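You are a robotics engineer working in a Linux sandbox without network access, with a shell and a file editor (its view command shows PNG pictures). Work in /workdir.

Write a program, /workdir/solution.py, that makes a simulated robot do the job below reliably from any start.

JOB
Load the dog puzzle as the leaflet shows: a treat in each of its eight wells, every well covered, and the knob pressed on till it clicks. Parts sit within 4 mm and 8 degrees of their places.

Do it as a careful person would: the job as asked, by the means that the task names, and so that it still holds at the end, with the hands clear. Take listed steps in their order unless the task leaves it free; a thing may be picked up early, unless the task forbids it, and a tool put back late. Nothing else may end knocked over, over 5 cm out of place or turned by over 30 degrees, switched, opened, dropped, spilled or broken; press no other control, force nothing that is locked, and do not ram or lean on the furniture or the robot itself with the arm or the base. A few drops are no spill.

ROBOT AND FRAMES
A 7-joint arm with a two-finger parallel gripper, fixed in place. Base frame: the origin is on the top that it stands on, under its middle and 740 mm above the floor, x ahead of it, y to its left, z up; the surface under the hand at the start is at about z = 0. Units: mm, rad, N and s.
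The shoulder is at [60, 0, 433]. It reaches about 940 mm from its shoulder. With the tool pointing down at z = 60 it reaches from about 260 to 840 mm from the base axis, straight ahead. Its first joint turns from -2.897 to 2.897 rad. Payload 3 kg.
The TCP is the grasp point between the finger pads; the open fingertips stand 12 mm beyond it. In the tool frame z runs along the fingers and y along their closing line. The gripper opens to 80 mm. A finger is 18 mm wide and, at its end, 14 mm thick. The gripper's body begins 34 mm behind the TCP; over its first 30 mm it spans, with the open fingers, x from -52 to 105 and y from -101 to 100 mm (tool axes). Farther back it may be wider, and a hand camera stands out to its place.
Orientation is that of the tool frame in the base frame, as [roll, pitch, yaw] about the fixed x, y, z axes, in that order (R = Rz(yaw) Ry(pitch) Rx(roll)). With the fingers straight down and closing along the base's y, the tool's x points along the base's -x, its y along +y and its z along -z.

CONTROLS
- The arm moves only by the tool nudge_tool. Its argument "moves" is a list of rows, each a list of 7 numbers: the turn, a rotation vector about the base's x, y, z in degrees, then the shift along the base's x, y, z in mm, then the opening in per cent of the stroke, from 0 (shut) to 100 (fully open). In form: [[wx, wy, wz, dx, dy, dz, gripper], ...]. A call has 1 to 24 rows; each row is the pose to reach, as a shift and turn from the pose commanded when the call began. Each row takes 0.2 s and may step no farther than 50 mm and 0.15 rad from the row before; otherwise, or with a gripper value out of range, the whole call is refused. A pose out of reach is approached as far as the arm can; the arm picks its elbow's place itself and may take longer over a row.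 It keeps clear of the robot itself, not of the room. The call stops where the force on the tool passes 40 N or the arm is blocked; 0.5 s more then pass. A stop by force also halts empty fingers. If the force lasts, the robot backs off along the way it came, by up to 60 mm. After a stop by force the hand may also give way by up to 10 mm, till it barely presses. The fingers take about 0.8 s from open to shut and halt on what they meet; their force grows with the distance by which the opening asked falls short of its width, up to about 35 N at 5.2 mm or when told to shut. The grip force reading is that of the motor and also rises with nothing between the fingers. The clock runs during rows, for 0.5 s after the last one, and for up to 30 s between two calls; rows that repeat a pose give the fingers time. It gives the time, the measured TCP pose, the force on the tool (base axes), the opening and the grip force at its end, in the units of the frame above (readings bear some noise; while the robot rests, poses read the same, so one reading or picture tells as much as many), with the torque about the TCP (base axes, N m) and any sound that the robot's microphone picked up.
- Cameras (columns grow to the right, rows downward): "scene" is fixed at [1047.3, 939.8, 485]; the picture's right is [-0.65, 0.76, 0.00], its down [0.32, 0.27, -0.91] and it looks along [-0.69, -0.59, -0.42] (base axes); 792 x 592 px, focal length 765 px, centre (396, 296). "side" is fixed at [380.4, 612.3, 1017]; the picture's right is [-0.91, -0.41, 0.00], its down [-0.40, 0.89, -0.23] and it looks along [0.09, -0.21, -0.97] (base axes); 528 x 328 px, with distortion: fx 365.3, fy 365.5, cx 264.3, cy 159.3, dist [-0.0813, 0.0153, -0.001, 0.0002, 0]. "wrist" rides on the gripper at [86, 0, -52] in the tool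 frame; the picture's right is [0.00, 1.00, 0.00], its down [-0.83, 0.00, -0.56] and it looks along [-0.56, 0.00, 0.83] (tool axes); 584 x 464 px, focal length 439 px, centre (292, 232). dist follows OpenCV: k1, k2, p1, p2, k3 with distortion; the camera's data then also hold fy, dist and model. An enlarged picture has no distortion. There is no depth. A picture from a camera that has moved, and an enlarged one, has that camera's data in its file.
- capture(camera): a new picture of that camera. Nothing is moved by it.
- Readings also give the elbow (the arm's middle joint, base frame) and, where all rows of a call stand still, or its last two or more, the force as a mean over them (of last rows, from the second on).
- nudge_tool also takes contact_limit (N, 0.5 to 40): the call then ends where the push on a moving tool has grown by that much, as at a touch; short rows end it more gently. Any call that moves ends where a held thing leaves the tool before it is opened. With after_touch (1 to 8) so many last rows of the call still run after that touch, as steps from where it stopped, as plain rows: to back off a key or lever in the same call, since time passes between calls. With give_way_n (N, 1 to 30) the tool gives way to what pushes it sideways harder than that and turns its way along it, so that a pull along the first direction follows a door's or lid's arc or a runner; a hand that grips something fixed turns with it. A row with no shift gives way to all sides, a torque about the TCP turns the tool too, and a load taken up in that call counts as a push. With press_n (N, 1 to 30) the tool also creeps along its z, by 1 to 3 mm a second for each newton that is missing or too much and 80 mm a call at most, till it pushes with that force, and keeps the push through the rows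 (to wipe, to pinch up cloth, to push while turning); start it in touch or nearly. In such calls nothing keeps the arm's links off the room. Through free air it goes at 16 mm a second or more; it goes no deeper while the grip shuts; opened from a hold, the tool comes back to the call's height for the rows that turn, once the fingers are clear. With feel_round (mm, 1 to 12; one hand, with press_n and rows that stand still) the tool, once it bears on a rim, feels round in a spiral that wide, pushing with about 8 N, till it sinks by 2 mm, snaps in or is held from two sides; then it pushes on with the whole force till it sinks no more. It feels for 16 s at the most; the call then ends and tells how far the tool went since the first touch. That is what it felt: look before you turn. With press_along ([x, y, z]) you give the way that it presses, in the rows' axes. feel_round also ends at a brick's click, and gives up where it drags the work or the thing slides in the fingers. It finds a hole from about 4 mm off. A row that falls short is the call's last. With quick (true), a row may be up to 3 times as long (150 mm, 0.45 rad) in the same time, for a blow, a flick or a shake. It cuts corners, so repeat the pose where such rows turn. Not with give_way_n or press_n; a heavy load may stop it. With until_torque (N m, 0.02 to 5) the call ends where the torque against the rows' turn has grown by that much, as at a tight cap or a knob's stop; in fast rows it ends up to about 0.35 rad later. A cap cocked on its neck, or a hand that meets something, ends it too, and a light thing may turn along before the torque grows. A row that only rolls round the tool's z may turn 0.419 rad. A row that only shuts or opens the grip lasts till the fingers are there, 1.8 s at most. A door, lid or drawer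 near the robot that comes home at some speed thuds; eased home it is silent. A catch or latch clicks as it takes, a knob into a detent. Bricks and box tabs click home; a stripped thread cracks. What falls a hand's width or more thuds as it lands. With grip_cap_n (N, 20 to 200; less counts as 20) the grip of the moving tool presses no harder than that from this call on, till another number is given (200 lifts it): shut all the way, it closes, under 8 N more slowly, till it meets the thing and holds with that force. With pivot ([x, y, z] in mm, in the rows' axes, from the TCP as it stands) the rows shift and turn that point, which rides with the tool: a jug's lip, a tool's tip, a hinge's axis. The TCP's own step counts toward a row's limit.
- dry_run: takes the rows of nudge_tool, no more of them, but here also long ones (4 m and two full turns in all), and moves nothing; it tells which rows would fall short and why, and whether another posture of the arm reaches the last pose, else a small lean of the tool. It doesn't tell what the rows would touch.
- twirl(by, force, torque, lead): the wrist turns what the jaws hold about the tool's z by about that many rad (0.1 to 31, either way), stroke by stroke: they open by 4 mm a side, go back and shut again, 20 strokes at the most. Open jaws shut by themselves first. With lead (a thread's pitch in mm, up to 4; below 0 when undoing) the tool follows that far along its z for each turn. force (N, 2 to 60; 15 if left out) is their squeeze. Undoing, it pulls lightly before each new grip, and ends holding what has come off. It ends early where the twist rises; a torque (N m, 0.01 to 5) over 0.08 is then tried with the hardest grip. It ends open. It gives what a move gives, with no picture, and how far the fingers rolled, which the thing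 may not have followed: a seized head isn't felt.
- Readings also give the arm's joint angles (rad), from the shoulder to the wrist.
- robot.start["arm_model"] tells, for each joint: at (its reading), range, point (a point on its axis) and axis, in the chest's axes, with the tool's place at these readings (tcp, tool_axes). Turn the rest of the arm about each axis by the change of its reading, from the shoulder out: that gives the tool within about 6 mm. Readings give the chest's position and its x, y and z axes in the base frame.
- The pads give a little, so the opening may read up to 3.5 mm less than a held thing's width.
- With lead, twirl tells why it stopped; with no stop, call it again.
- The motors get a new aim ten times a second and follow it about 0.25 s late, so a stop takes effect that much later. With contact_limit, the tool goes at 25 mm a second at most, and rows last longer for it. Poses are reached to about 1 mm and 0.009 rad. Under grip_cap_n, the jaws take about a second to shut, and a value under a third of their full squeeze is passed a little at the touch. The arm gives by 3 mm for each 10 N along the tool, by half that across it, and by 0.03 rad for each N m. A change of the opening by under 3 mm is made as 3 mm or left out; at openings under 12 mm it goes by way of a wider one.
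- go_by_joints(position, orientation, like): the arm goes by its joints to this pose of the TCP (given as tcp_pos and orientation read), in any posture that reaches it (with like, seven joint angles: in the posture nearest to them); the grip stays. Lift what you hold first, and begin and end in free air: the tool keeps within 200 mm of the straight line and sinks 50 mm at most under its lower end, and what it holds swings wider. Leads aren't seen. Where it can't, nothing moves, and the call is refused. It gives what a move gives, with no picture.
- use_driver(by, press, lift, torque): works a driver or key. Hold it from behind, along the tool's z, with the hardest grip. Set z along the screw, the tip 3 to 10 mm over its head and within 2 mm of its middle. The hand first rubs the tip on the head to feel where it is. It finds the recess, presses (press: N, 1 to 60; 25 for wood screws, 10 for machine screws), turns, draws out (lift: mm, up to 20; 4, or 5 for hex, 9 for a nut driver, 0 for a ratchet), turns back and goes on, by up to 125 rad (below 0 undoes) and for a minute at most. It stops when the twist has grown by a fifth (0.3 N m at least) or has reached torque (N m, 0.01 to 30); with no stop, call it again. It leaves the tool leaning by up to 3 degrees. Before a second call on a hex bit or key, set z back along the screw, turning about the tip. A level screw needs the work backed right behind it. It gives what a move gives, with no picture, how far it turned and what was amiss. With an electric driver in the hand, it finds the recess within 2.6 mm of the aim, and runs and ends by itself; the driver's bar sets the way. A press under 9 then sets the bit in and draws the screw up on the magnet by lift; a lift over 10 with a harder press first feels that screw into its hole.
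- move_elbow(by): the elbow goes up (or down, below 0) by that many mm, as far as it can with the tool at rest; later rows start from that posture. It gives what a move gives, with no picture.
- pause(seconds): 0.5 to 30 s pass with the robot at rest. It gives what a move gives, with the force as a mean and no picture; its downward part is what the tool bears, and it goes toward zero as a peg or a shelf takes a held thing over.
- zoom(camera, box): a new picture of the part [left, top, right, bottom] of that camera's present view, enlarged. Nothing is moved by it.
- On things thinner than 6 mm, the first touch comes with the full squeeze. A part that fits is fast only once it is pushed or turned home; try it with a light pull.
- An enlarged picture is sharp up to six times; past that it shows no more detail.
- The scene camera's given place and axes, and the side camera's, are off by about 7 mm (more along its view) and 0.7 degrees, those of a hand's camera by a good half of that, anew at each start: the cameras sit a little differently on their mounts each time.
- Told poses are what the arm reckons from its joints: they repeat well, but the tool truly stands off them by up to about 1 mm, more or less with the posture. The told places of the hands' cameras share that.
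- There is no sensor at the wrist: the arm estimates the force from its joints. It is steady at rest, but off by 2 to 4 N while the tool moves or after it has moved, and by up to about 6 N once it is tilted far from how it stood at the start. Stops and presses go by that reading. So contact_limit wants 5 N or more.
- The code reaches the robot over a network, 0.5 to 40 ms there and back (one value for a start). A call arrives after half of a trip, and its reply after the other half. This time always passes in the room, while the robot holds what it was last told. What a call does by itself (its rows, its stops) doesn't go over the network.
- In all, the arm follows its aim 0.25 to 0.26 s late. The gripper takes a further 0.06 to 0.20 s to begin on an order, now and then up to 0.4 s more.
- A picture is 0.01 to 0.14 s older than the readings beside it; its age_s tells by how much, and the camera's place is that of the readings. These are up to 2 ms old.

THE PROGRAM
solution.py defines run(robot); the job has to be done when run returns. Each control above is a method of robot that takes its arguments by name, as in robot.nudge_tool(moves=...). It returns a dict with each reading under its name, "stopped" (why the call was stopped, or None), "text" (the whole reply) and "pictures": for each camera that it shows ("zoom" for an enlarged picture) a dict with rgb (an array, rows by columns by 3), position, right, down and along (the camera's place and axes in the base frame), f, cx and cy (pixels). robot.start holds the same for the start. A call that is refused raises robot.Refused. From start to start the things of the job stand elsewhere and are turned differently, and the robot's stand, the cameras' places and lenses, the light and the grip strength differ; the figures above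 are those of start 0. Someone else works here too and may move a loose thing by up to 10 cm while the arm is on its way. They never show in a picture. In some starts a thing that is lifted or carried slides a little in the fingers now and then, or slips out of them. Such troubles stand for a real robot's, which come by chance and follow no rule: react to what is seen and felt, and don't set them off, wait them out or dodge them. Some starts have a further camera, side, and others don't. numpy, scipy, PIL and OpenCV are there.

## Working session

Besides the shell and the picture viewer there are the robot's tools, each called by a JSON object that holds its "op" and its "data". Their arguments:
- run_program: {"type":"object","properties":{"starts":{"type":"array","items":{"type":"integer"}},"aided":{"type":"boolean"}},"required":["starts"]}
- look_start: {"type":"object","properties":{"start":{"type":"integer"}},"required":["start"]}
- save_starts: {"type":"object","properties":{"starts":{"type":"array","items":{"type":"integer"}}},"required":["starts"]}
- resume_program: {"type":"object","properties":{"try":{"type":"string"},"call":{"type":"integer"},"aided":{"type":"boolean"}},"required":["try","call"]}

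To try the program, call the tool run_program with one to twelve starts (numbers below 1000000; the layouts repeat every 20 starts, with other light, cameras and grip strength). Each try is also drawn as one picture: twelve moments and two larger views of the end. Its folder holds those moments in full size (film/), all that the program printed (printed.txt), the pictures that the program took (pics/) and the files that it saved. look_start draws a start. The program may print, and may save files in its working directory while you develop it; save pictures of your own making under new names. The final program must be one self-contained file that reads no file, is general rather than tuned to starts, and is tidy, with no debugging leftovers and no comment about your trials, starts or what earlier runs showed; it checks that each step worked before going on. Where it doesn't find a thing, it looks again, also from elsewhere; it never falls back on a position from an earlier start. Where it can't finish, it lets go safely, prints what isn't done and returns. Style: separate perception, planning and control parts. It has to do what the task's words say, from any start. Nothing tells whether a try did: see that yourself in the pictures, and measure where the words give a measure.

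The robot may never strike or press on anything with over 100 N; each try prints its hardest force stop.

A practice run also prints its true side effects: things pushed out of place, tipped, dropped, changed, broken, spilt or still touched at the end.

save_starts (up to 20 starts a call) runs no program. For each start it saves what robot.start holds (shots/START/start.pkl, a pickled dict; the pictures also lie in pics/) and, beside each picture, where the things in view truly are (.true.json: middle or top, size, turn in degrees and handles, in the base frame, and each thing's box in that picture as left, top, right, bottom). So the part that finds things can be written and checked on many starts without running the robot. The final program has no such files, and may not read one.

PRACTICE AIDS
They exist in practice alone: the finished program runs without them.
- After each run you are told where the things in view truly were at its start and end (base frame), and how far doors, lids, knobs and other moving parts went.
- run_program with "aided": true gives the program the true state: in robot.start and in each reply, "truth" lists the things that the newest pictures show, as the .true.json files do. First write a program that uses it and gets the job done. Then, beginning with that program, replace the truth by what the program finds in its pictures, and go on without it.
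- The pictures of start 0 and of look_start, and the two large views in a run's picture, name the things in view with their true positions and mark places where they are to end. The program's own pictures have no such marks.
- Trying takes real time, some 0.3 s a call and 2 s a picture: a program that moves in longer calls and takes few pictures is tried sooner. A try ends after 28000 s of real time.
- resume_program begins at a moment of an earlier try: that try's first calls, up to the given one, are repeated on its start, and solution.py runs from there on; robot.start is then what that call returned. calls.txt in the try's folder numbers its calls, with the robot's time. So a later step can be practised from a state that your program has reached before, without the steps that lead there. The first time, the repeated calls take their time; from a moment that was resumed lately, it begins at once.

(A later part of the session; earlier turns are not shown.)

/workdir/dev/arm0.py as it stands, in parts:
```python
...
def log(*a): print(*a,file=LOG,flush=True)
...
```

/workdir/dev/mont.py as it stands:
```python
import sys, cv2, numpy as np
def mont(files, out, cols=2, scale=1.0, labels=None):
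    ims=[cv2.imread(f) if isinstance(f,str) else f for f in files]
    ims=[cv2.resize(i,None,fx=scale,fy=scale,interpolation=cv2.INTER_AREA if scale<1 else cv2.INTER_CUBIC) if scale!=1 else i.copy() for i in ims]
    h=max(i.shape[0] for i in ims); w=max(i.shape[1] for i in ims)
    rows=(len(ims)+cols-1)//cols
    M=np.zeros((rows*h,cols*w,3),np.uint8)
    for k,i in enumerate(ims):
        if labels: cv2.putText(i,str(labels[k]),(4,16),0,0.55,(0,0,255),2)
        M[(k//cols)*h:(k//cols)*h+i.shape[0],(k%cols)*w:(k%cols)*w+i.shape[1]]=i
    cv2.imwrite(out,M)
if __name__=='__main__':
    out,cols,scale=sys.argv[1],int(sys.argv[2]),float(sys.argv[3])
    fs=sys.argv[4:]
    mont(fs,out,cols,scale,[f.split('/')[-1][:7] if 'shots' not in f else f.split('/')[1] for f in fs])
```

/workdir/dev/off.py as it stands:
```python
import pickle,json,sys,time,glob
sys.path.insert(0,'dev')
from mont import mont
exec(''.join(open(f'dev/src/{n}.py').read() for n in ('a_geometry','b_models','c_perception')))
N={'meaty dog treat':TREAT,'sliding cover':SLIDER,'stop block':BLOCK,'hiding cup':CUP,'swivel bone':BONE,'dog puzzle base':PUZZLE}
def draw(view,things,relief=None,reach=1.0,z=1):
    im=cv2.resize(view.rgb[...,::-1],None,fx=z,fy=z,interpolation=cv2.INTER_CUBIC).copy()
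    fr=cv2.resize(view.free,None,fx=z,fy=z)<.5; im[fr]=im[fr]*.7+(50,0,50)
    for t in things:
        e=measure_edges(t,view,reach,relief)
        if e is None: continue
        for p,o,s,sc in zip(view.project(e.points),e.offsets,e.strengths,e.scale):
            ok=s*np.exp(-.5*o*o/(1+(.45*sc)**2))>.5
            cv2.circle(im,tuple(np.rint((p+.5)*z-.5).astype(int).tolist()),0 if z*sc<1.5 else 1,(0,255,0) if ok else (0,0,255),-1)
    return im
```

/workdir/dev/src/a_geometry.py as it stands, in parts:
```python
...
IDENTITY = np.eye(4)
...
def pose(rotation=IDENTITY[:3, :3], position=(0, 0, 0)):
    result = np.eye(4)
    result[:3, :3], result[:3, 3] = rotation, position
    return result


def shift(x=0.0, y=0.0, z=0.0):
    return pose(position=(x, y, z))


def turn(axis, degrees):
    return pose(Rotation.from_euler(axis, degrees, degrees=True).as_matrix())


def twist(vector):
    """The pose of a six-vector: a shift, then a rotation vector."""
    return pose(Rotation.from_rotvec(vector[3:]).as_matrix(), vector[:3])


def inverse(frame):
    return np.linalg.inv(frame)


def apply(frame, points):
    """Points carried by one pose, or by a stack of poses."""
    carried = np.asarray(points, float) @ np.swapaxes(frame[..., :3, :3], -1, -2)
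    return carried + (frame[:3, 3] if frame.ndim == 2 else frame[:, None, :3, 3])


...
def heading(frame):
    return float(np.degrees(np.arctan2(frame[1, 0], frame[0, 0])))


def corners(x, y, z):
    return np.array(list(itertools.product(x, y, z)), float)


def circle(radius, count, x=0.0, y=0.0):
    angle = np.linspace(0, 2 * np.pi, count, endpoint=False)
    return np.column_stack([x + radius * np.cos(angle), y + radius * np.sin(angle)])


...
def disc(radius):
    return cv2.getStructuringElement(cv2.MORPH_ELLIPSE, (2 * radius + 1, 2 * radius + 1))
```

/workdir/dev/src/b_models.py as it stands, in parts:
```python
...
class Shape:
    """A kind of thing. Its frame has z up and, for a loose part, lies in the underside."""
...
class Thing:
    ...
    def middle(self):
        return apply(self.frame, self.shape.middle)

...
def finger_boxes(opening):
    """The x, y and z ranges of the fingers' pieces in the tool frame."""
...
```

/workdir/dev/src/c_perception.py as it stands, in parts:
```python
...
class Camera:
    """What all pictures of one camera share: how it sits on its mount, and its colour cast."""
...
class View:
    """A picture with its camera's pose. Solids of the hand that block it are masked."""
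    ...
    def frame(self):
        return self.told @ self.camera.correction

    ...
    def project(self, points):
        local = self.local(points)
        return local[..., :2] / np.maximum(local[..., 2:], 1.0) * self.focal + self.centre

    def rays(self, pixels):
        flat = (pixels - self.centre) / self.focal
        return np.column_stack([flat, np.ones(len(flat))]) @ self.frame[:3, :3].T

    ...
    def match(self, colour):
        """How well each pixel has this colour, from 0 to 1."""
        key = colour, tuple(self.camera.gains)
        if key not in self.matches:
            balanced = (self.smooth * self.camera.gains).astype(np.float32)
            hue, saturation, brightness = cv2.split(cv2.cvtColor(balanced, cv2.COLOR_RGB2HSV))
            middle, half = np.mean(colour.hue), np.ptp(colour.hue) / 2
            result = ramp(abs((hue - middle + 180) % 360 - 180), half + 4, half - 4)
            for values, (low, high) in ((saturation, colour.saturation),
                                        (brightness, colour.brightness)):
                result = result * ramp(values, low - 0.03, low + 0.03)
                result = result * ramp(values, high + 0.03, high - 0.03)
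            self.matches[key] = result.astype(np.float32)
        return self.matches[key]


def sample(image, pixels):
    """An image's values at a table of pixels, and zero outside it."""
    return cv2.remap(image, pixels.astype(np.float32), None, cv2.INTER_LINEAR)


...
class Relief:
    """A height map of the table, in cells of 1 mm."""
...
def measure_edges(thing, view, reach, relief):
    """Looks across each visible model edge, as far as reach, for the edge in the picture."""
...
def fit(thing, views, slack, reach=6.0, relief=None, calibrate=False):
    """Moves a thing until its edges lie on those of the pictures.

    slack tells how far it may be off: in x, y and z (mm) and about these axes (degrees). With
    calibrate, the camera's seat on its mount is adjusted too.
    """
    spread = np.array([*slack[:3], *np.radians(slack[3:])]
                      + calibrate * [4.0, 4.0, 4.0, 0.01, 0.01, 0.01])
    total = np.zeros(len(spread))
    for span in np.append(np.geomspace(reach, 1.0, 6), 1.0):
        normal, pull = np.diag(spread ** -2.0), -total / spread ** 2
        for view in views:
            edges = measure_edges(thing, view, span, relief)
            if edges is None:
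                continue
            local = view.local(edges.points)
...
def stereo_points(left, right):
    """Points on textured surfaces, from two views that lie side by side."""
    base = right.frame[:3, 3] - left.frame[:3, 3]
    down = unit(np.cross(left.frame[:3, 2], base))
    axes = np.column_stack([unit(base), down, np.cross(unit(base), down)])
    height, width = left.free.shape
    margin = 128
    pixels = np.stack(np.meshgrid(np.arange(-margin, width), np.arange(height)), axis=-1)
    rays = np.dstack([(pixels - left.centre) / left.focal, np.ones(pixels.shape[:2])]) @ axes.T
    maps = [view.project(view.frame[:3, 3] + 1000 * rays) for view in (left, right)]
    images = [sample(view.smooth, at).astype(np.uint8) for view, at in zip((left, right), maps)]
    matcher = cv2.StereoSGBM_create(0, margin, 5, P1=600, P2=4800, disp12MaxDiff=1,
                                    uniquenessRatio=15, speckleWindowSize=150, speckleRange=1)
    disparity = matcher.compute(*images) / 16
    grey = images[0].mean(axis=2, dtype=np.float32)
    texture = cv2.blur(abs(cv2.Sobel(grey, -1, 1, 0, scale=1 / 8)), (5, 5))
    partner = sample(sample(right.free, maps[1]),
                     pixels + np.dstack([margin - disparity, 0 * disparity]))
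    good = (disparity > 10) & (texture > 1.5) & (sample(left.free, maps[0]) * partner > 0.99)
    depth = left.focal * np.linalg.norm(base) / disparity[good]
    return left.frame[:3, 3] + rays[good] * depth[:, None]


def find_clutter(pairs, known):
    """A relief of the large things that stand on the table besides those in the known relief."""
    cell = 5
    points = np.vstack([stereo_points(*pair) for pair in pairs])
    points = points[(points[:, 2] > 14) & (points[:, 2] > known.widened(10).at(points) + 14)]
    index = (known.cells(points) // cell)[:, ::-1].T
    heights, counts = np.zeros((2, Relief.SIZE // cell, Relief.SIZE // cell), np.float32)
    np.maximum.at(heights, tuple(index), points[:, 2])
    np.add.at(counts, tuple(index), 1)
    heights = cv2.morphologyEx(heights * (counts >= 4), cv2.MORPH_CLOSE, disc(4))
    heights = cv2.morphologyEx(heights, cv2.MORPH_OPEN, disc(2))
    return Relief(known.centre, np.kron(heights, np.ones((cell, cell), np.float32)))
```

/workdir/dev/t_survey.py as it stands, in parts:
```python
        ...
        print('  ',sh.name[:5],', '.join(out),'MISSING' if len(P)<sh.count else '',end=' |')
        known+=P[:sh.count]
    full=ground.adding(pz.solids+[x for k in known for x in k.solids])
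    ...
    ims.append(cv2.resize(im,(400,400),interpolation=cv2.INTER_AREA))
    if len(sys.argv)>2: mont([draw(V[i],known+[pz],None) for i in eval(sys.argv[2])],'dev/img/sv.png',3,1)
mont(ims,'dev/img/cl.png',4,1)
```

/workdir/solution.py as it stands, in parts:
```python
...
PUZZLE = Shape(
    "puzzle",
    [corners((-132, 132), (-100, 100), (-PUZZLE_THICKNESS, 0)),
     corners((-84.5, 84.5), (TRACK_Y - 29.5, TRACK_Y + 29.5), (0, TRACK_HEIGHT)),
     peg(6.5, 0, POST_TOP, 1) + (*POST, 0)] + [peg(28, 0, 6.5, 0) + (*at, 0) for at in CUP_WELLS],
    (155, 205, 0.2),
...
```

View /workdir/dev/img/cl.png

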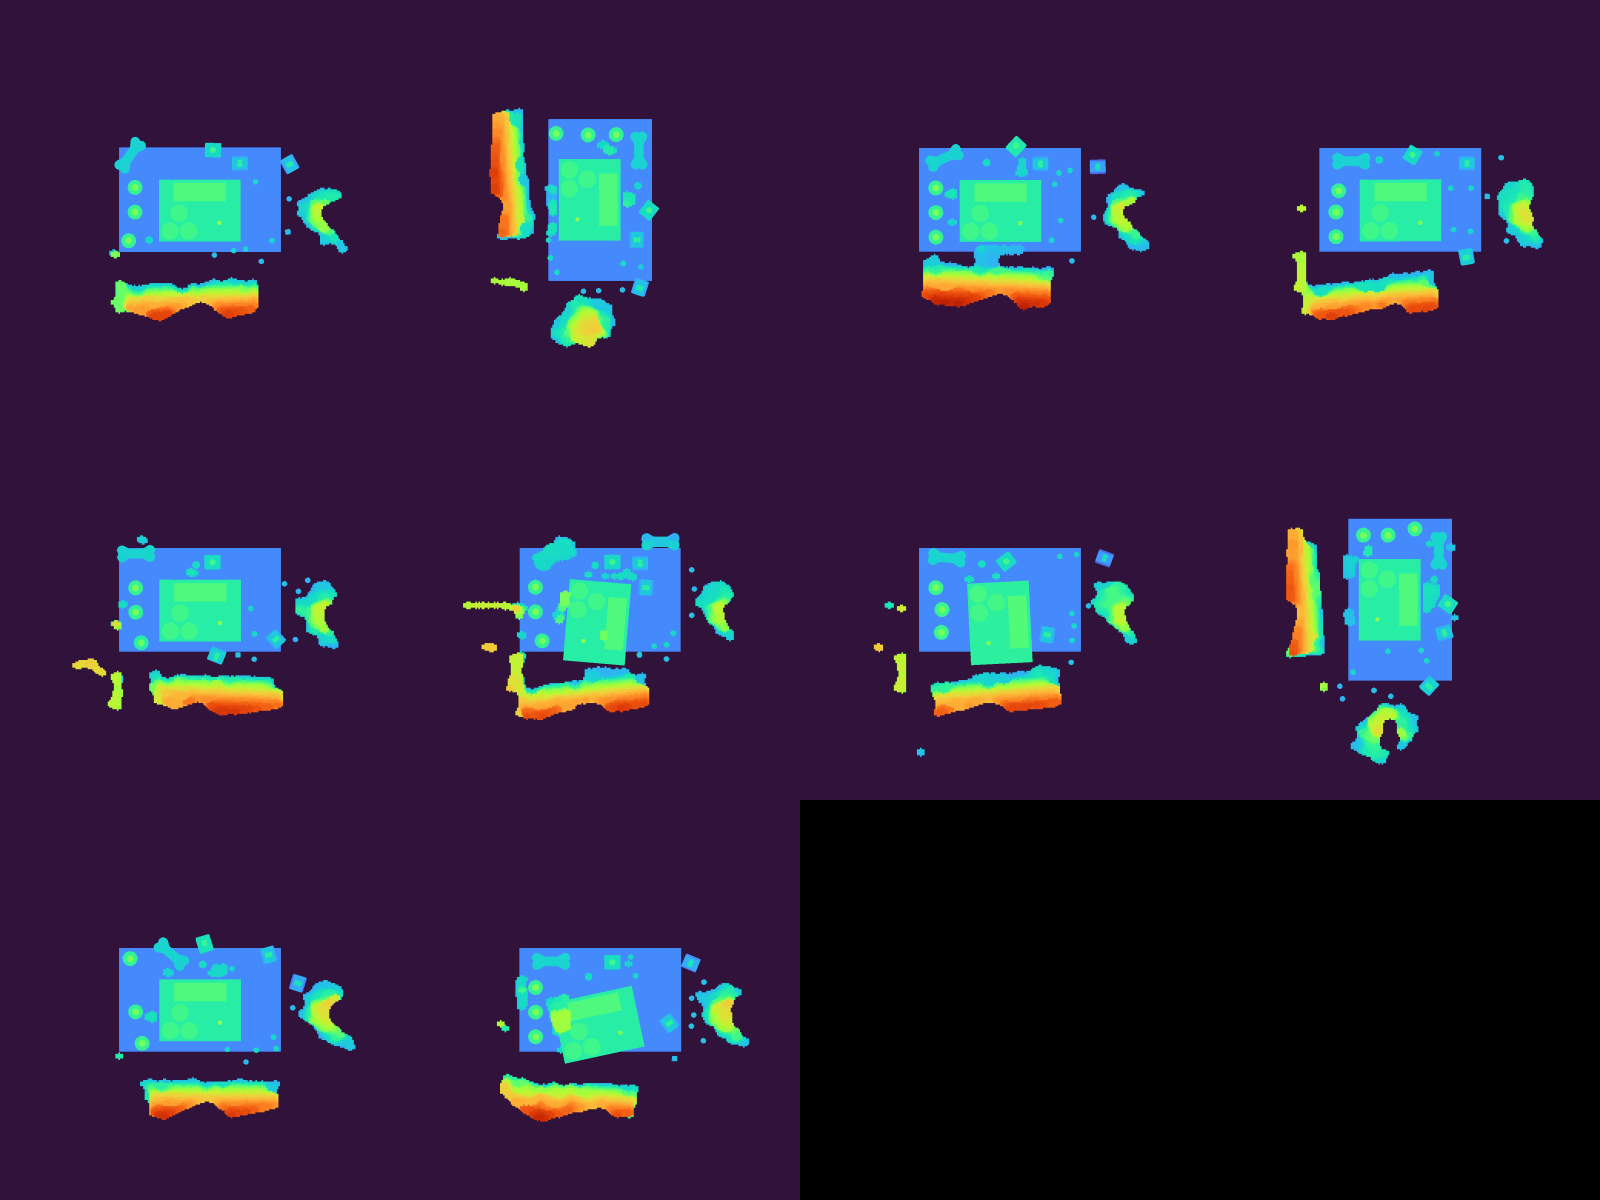

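```bash
cd /workdir && python3 - <<'E'
s=open('dev/src/c_perception.py').read()
s=s.replace("""            balanced = (self.smooth * self.camera.gains).astype(np.float32)
            hue, saturation, brightness = cv2.split(cv2.cvtColor(balanced, cv2.COLOR_RGB2HSV))
""","""            balanced = (self.smooth * self.camera.gains).astype(np.float32)
            balanced = np.where(self.smooth > 248, balanced.max(axis=2, keepdims=True), balanced)
            hue, saturation, brightness = cv2.split(cv2.cvtColor(balanced, cv2.COLOR_RGB2HSV))
""")
s=s.replace("[4.0, 4.0, 4.0, 0.01, 0.01, 0.01]","[4.0, 4.0, 7.0, 0.01, 0.01, 0.01]")
s=s.replace("""    texture = cv2.blur(abs(cv2.Sobel(grey, -1, 1, 0, scale=1 / 8)), (5, 5))
""","""    across, upright = (cv2.blur(abs(cv2.Sobel(grey, -1, *order, scale=1 / 8)), (5, 5))
                       for order in ((1, 0), (0, 1)))
""")
s=s.replace("""    good = (disparity > 10) & (texture > 1.5) & (sample(left.free, maps[0]) * partner > 0.99)
""","""    good = (disparity > 10) & (across > np.maximum(1.5, 0.6 * upright))
    good &= sample(left.free, maps[0]) * partner > 0.99
""")
s=s.replace("""    heights = cv2.morphologyEx(heights * (counts >= 4), cv2.MORPH_CLOSE, disc(4))
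    heights = cv2.morphologyEx(heights, cv2.MORPH_OPEN, disc(2))
    return Relief(known.centre, np.kron(heights, np.ones((cell, cell), np.float32)))
""","""    heights = cv2.morphologyEx(heights * (counts >= 4), cv2.MORPH_CLOSE, disc(2))
    labels, count = ndimage.label(cv2.morphologyEx(heights, cv2.MORPH_OPEN, disc(1)) > 0)
    large = np.zeros(heights.shape, np.uint8)
    for label in np.flatnonzero(np.bincount(labels.ravel()) * cell ** 2 > 50 ** 2)[1:]:
        cv2.fillConvexPoly(large, cv2.convexHull(np.argwhere(labels == label)[:, ::-1]), 1)
    nearest = ndimage.distance_transform_edt(heights == 0, return_distances=False,
                                             return_indices=True)
    heights = cv2.medianBlur(heights[tuple(nearest)], 3) * large
    return Relief(known.centre, np.kron(heights, np.ones((cell, cell), np.float32)))
""")
open('dev/src/c_perception.py','w').write(s)
s=open('dev/t_survey.py').read()
s=s.replace("known+=P[:sh.count]","known+=P[:sh.count]; extra=P[sh.count:sh.count+2]")
s=s.replace("mont([draw(V[i],known+[pz],None) for i in eval(sys.argv[2])],'dev/img/sv.png',3,1)","mont([draw(V[i],known+[pz]+extra,None,z=1.35) for i in eval(sys.argv[2])],'dev/img/sv.png',2,1); print([(e.middle.round(),e.score) for e in extra])")
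open('dev/t_survey.py','w').write(s)
E
python3 dev/t_survey.py "[21,22,25,29,24]" "(4,6,8,10)"
```

```text
21 mat [391. 486.   4.] [531. 339.   8.] pz 0.56 0.96 [ 0.2 -0.6 -0. ] yaw 0.0 tilt 0.1 he [ 1.2  1.6 10.4] [-0.08  0.2   0.35]
   cup 0.92, 0.91, 0.88, (0.09)  |   stop  0.82  |   slide 0.87, 0.85 T10/9, (0.48)  |   bone 0.79, (0.23)  |   knob 0.93, (0.16)  |   treat 0.91, 0.90, 0.87, 0.84, 0.82, 0.81, 0.81, 0.76 E4, (0.50)  | t 14.8
[(array([388., 148.,   8.]), 0.4976343830443596), (array([-91., 727.,   8.]), 0.4877891528402213)]
22 mat [456. 339.   4.] [528. 339.   8.] pz 0.79 0.98 [-0.8 -0.1  0. ] yaw 0.1 tilt 0.0 he [-1.5  0.3  5.5] [-0.31 -0.04  0.33]
   cup 0.93, 0.92, 0.91, (0.13)  |   stop  0.90 T14/13  |   slide 0.95, 0.92, (0.41)  |   bone 0.80, (0.28)  |   knob 0.92, (0.20)  |   treat 0.94, 0.93, 0.92, 0.89, 0.83, 0.82, 0.75, 0.72, (0.58)  | t 14.2
[(array([798., 338.,  10.]), 0.583026620425216), (array([882., 195.,   3.]), 0.4141406106129003)]
25 mat [414. 234.   4.] [525. 339.   8.] pz 0.67 0.98 [-0.2 -0.1 -0. ] yaw 0.2 tilt 0.0 he [ 2.2  1.8 -0.1] [ 0.25  0.56 -0.1 ]
   cup 0.93, 0.92, 0.89, (0.13)  |   stop  0.87  |   slide 0.79, 0.78, (0.40)  |   bone 0.83, (0.27)  |   knob 0.92, (0.20)  |   treat 0.94, 0.94, 0.90, 0.90, 0.90, 0.88 T16/12, 0.88, 0.83, (0.39)  | t 14.2
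[(array([832.,  94.,   2.]), 0.39099088453356834), (array([258., -42.,  18.]), 0.38320029327140426)]
29 mat [460. 291.   4.] [525. 336.   8.] pz 0.83 0.92 [0.2 0.9 0. ] yaw 0.2 tilt 0.1 he [ 1.7  1.  -6.9] [ 0.02 -0.16  0.11]
   cup 0.88, 0.83, 0.82, (0.16)  |   stop  0.85  |   slide 0.84, 0.75 E3 T5/8, (0.39)  |   bone 0.78, (0.22)  |   knob 0.87, (0.17)  |   treat 0.91, 0.91, 0.90, 0.90, 0.89, 0.87, 0.86 T89/90, 0.83, (0.51)  | t 14.6
[(array([807., 284.,  11.]), 0.5073093806693523), (array([827., 213.,   7.]), 0.45714943631981925)]
24 mat [416. 290.   4.] [525. 336.   8.] pz 0.63 0.87 [ 0.3 -0.4 -0. ] yaw 0.0 tilt 0.3 he [-6.7 -2.3 -2.5] [0.2  0.77 0.41]
   cup 0.75 E3, 0.75, 0.75, (0.10)  |   stop  0.72, (0.14)  |   slide 0.78, 0.76 T15/11, (0.44)  |   bone 0.70, (0.22)  |   knob 0.79, (0.18)  |   treat 0.90, 0.88, 0.83, 0.78 T88/90, 0.77 E3, 0.74, 0.63, 0.57, (0.55)  | t 14.7
[(array([750., 287.,   8.]), 0.5464870211259354), (array([834., 143.,  -1.]), 0.3693056473927229)]
```

View /workdir/dev/img/sv.png

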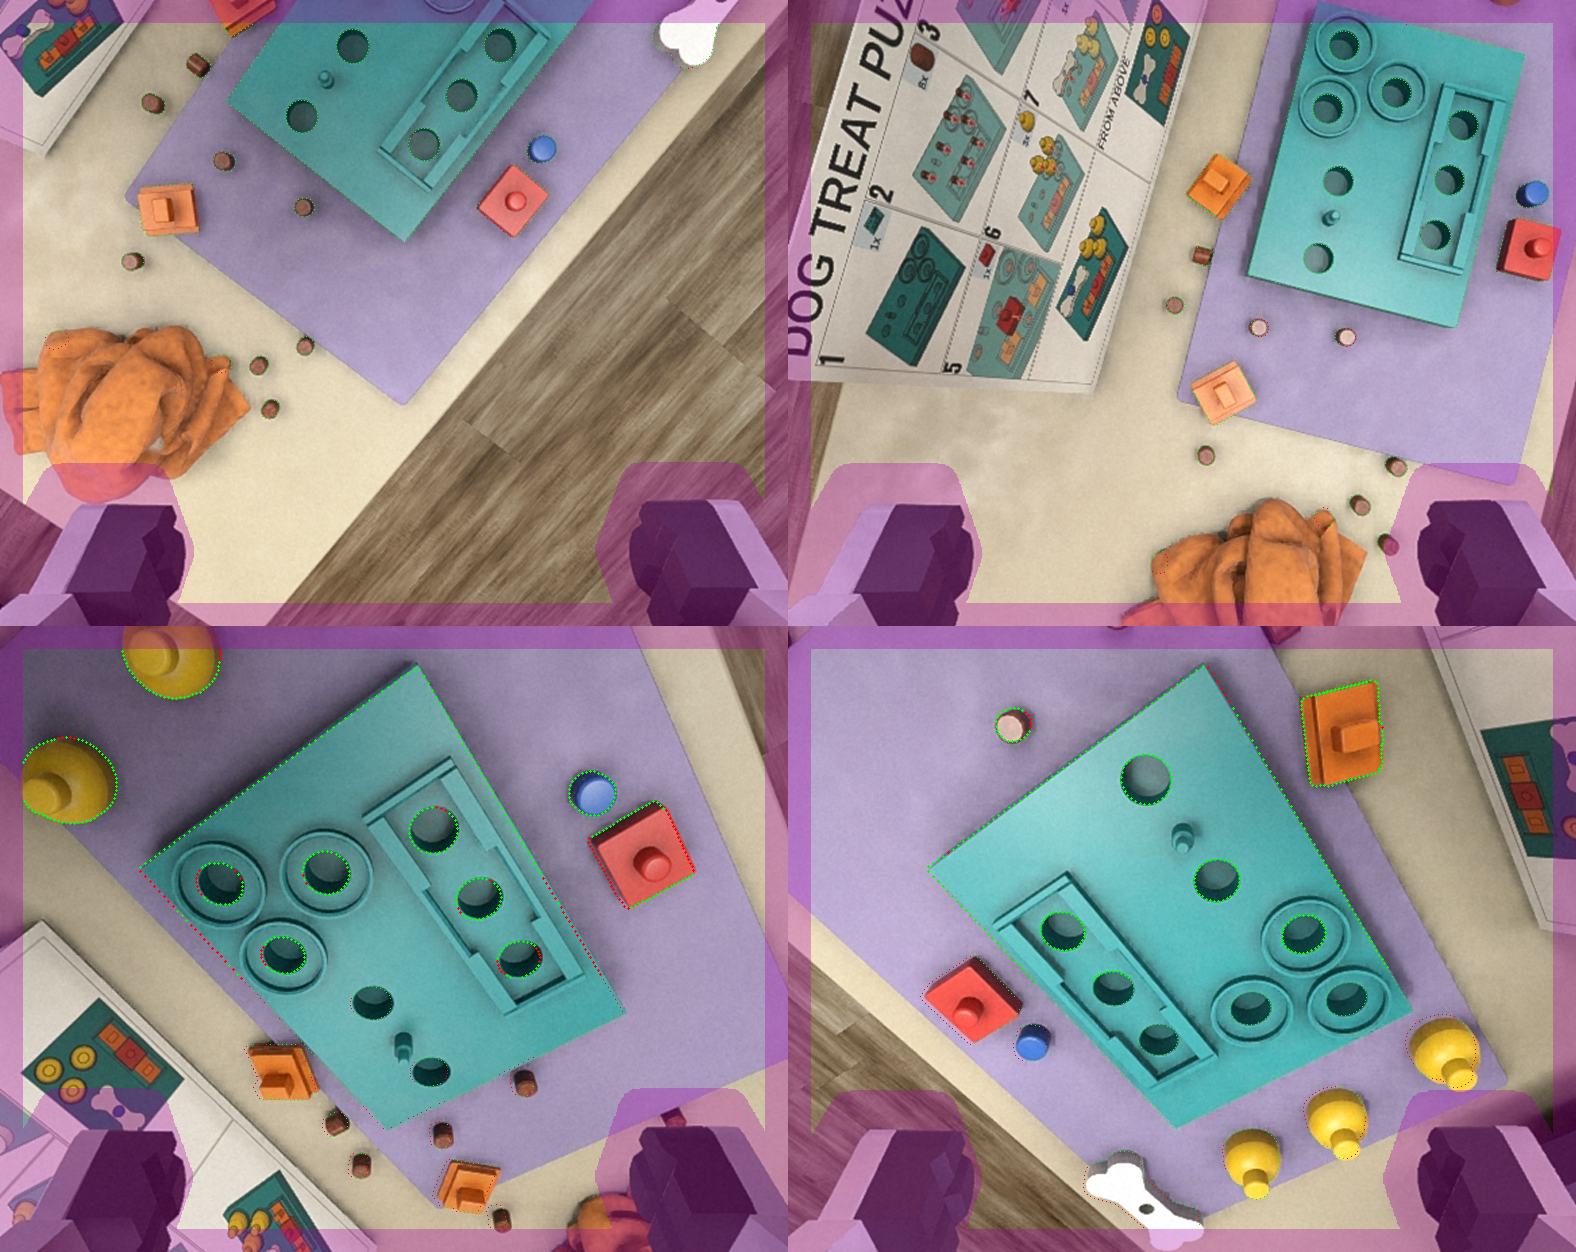

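```bash
cd /workdir && python3 - <<'E'
import pickle
for s in range(20,30):
    L=pickle.load(open(f'runs/007_start{s}/log.pkl','rb'))
    print(s,{k:v for k,v in L[0]['pic'].items() if k not in('rgb','position','right','down','along')},L[0]['pic']['rgb'].shape)
E
cat > dev/t_cal.py <<'E'
exec(open('dev/off.py').read())
for s in eval(sys.argv[1]):
    L=pickle.load(open(f'runs/007_start{s}/log.pkl','rb')); tr=json.load(open(f'runs/007_start{s}/truth.json'))
    cam=Camera()
    V=[View(l['pic'],cam,[apply(pose(l['R'],l['p']),corners(*b)) for b in finger_boxes(l['w'])]) for l in L]
    b=tr[0]; pz=Thing(PUZZLE,shift(*b['centre'])@turn('z',b['yaw']))
    for r in (14,5,2):
        pz=Thing(PUZZLE,shift(*pz.frame[:2,3],34)@turn('z',heading(pz.frame))); pz=fit(pz,V,(10,10,.1,.5,.5,5),r,calibrate=True)
    obs=[]
    for v in V:
        e=measure_edges(pz,v,3,None)
        if e: k=e.strengths>.5; obs.append((v.told,e.points[k],e.normals[k],(v.project(e.points)+e.offsets[:,None]*e.normals)[k]))
    about=shift(*pz.middle)
    def res(x,m):
        x=x*m; out=[]
        for T,P,n,px in obs:
            q=apply(inverse(T@cam.correction@twist(x[:6]))@about@twist(x[6:12])@inverse(about),P); u=q[:,:2]/q[:,2:]
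            u=u*(1+x[16]*(u*u).sum(1,keepdims=True))
            out.append(((u*V[0].focal*(1+x[12])*[1,1+x[13]]+V[0].centre+x[14:16]-px)*n).sum(1))
        return np.concatenate(out+[[x[8]*100]])
    o=[]
    for name,idx in (('none',[]),('f',[12]),('k1',[16]),('f,k1',[12,16]),('all',[12,13,14,15,16])):
        m=np.zeros(17); m[:12]=1; m[idx]=1
        r=least_squares(res,np.zeros(17),args=(m,),loss='cauchy',f_scale=.5,x_scale=[1,1,1,.003,.003,.003]*2+[.003,.003,1,1,.01])
        o.append('%s %.2f %s z%.1f'%(name,np.mean(np.minimum(abs(r.fun),2)),r.x[idx].round(3),r.x[2]+cam.correction[2,3]))
    print(s,' | '.join(o))
E
python3 dev/t_cal.py "range(20,30)"
```

```text
20 {'f': 439.3, 'cx': 292.0, 'cy': 232.0, 'age_s': 0.045} (464, 584, 3)
21 {'f': 439.3, 'cx': 292.0, 'cy': 232.0, 'age_s': 0.032} (464, 584, 3)
22 {'f': 439.3, 'cx': 292.0, 'cy': 232.0, 'age_s': 0.026} (464, 584, 3)
23 {'f': 439.3, 'cx': 292.0, 'cy': 232.0, 'age_s': 0.043} (464, 584, 3)
24 {'f': 439.3, 'cx': 292.0, 'cy': 232.0, 'age_s': 0.046} (464, 584, 3)
25 {'f': 439.3, 'cx': 292.0, 'cy': 232.0, 'age_s': 0.047} (464, 584, 3)
26 {'f': 439.3, 'cx': 292.0, 'cy': 232.0, 'age_s': 0.043} (464, 584, 3)
27 {'f': 439.3, 'cx': 292.0, 'cy': 232.0, 'age_s': 0.043} (464, 584, 3)
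28 {'f': 439.3, 'cx': 292.0, 'cy': 232.0, 'age_s': 0.034} (464, 584, 3)
29 {'f': 439.3, 'cx': 292.0, 'cy': 232.0, 'age_s': 0.11} (464, 584, 3)
20 none 0.24 [] z2.2 | f 0.22 [-0.004] z4.1 | k1 0.23 [-0.002] z2.4 | f,k1 0.22 [-0.006  0.003] z4.4 | all 0.21 [-0.005 -0.    -1.667  0.503  0.003] z4.3
21 none 0.22 [] z10.4 | f 0.22 [-0.003] z11.7 | k1 0.22 [-0.001] z10.5 | f,k1 0.22 [-0.003  0.001] z11.8 | all 0.22 [-0.004  0.    -0.33   0.239  0.001] z11.8
22 none 0.14 [] z5.5 | f 0.14 [-0.001] z6.0 | k1 0.14 [0.] z5.5 | f,k1 0.14 [-0.002  0.002] z6.2 | all 0.13 [-0.002  0.    -0.549 -0.268  0.002] z6.3
23 none 0.18 [] z2.8 | f 0.17 [-0.002] z3.7 | k1 0.18 [-0.001] z2.9 | f,k1 0.17 [-0.002  0.001] z3.8 | all 0.17 [-0.001 -0.    -0.006  0.836 -0.001] z3.3
24 none 0.46 [] z-2.6 | f 0.46 [0.004] z-4.3 | k1 0.46 [0.002] z-2.8 | f,k1 0.46 [ 0.004 -0.   ] z-4.3 | all 0.35 [ 2.000e-03  2.000e-03 -7.448e+00  8.140e-01 -0.000e+00] z-3.6
25 none 0.16 [] z-0.1 | f 0.16 [-0.] z0.1 | k1 0.16 [0.001] z-0.2 | f,k1 0.16 [-0.002  0.003] z0.4 | all 0.16 [-0.001 -0.    -0.007  0.172  0.002] z0.4
26 none 0.25 [] z3.2 | f 0.24 [-0.003] z4.8 | k1 0.25 [-0.001] z3.3 | f,k1 0.24 [-0.005  0.003] z5.2 | all 0.23 [-2.000e-03 -0.000e+00 -1.230e-01  2.296e+00 -0.000e+00] z4.0
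27 none 0.23 [] z4.9 | f 0.23 [-0.] z4.9 | k1 0.22 [0.003] z4.7 | f,k1 0.22 [-0.002  0.004] z5.3 | all 0.22 [-0.    -0.     0.424  1.1    0.002] z4.8
28 none 0.19 [] z2.6 | f 0.19 [0.001] z2.0 | k1 0.19 [0.003] z2.4 | f,k1 0.19 [0.    0.002] z2.3 | all 0.16 [ 0.003 -0.002  0.973  0.961 -0.   ] z1.4
29 none 0.32 [] z-6.9 | f 0.31 [-0.006] z-4.0 | k1 0.32 [-0.002] z-6.7 | f,k1 0.31 [-0.007  0.003] z-3.7 | all 0.31 [-0.007 -0.     0.209 -0.113  0.002] z-3.7
```

```bash
cd /workdir && cat > dev/t_fing.py <<'E'
exec(open('dev/off.py').read())
ims=[]
he=np.load('dev/he0.npy'); print(he)
for s in (22,25):
    L=pickle.load(open(f'runs/007_start{s}/log.pkl','rb')); tr=json.load(open(f'runs/007_start{s}/truth.json'))
    cam=Camera()
    V=[View(l['pic'],cam,[apply(pose(l['R'],l['p']),corners(*b)) for b in finger_boxes(l['w'])]) for l in L]
    b=tr[0]; pz=Thing(PUZZLE,shift(*b['centre'])@turn('z',b['yaw']))
    for r in (14,5,2):
        pz=Thing(PUZZLE,shift(*pz.frame[:2,3],34)@turn('z',heading(pz.frame))); pz=fit(pz,V,(10,10,.1,.5,.5,5),r,calibrate=True)
    l=L[9]; v=View(l['pic'],cam,origin=pose(l['R'],l['p'])); print([l['w'] for l in L])
    img=np.mean([l['pic']['rgb'] for l in L],0)[...,::-1]
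    for side in (-1,1):
        x0=0 if side<0 else 584-180; z=4
        im=cv2.resize((255*(img[350:464,x0:x0+180]/255)**.7).astype(np.uint8),None,fx=z,fy=z,interpolation=cv2.INTER_CUBIC)
        for y in (0,5,10,14):
            for zz in (12,6,0,-6,-12):
                p=v.project(np.array([9,side*(40+y),zz])); cv2.circle(im,tuple(np.rint((p-[x0,350]+.5)*z-.5).astype(int).tolist()),2,(0,0,255),-1)
        for zz in (12,6,0,-6):
                p=v.project(np.array([-9,side*40,zz])); cv2.circle(im,tuple(np.rint((p-[x0,350]+.5)*z-.5).astype(int).tolist()),2,(0,255,0),-1)
        ims.append(im)
mont(ims,'dev/img/f.png',2,1)
E
python3 dev/t_fing.py
```

```text
[ 1.11684434e+00  7.30431120e-01  1.86644507e+00 -7.20927962e-03
  1.20152528e-03 -6.34588750e-03]
[80.0, 80.0, 80.0, 80.0, 80.0, 80.0, 80.0, 80.0, 80.0, 80.0, 80.0]
[79.9, 79.9, 79.9, 79.9, 79.9, 79.9, 79.9, 79.9, 79.9, 79.9, 79.9]
```

View /workdir/dev/img/f.png

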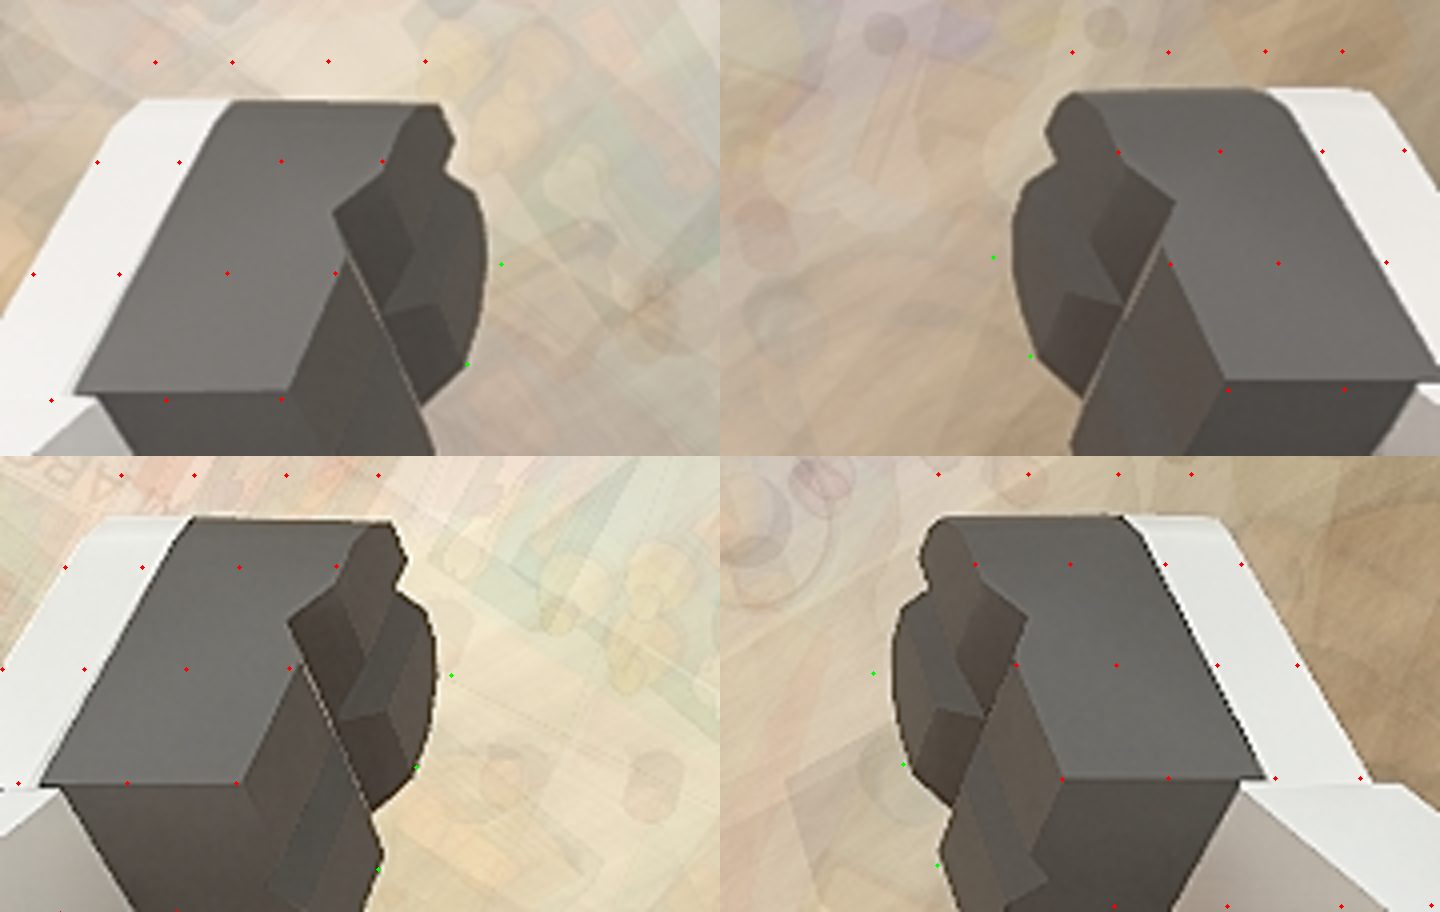

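```bash
cd /workdir && cat > dev/t_fing2.py <<'E'
exec(open('dev/off.py').read())
R=[]
for s in range(20,30):
    L=pickle.load(open(f'runs/007_start{s}/log.pkl','rb')); tr=json.load(open(f'runs/007_start{s}/truth.json'))
    cam=Camera()
    V=[View(l['pic'],cam,[apply(pose(l['R'],l['p']),corners(*b)) for b in finger_boxes(l['w'])]) for l in L]
    b=tr[0]; pz=Thing(PUZZLE,shift(*b['centre'])@turn('z',b['yaw']))
    for r in (14,5,2):
        pz=Thing(PUZZLE,shift(*pz.frame[:2,3],34 if s!=26 else 33.3)@turn('z',heading(pz.frame))); pz=fit(pz,V,(10,10,.1,.5,.5,5),r,calibrate=True)
    cam.doubt=1; out=[]
    for side in (-1,1):
      for kind in (0,1,2):
        o=[]
        for l in L:
            v=View(l['pic'],cam,origin=pose(l['R'],l['p']))
            rows=[(9,side*49.2,z,0,0,1) for z in np.linspace(-3,6,8)] if kind==0 else [(9,side*(40+y),9.7 if kind==1 else -5.7,0,1,0) for y in np.linspace(1.5,7.5,8)]
            sh=Shape('f',[corners((0,1),(0,1),(0,1))],None,rims=np.array(rows,float))
            e=measure_edges(Thing(sh,IDENTITY),v,3,None)
            if e is None: continue
            px=v.project(e.points)+e.offsets[:,None]*e.normals; ray=v.rays(px); eye=v.frame[:3,3]
            P=eye+ray*(9-eye[0])/ray[:,:1]
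            o.append(np.median(abs(P[:,1])-40 if kind==0 else P[:,2]))
        out.append(np.median(o) if o else np.nan)
    R.append(out); print(s,np.round(out,2),L[0]['w'],np.round(np.mean([(inverse(pose(l['R'],l['p']))@View(l['pic'],cam).told)[:3,3] for l in L],0),2))
R=np.array(R); print(np.nanmedian((R[:,0]+R[:,3])/2),np.nanmedian((R[:,1]+R[:,4])/2),np.nanmedian((R[:,2]+R[:,5])/2))
E
python3 dev/t_fing2.py
```

```text
20 [ 8.96  7.8  -7.18  8.65  7.8  -7.54] 80.0 [ 8.617e+01  6.000e-02 -5.213e+01]
21 [  nan  8.74 -6.24  8.27  8.78 -6.16] 79.9 [ 86.29  -0.15 -51.99]
22 [ 9.58  9.71 -5.62  9.46  9.8  -5.51] 80.0 [ 8.657e+01  3.000e-02 -5.187e+01]
23 [ 9.42  8.9  -6.21  9.21  9.05 -6.16] 80.1 [ 86.46   0.18 -51.86]
24 [ 9.52 10.91 -4.05  6.72 10.66 -5.56] 80.1 [ 86.31  -0.14 -51.95]
25 [ 9.15  9.04 -6.01  9.46  9.07 -6.11] 79.9 [ 8.660e+01  3.000e-02 -5.183e+01]
26 [ 8.79  8.05 -6.96  9.82  8.14 -7.03] 80.1 [ 8.655e+01  2.000e-02 -5.185e+01]
27 [ 9.02  8.41 -6.46  8.83  8.68 -4.65] 80.1 [ 86.55   0.18 -51.94]
28 [  nan  9.48   nan 10.65  9.78 -5.35] 79.9 [ 8.652e+01  8.000e-02 -5.192e+01]
29 [ 7.85  8.23 -6.66  9.89  8.61 -6.48] 80.0 [ 86.18   0.13 -52.11]
9.114234697457816 8.867790448930949 -6.184284317920229
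```

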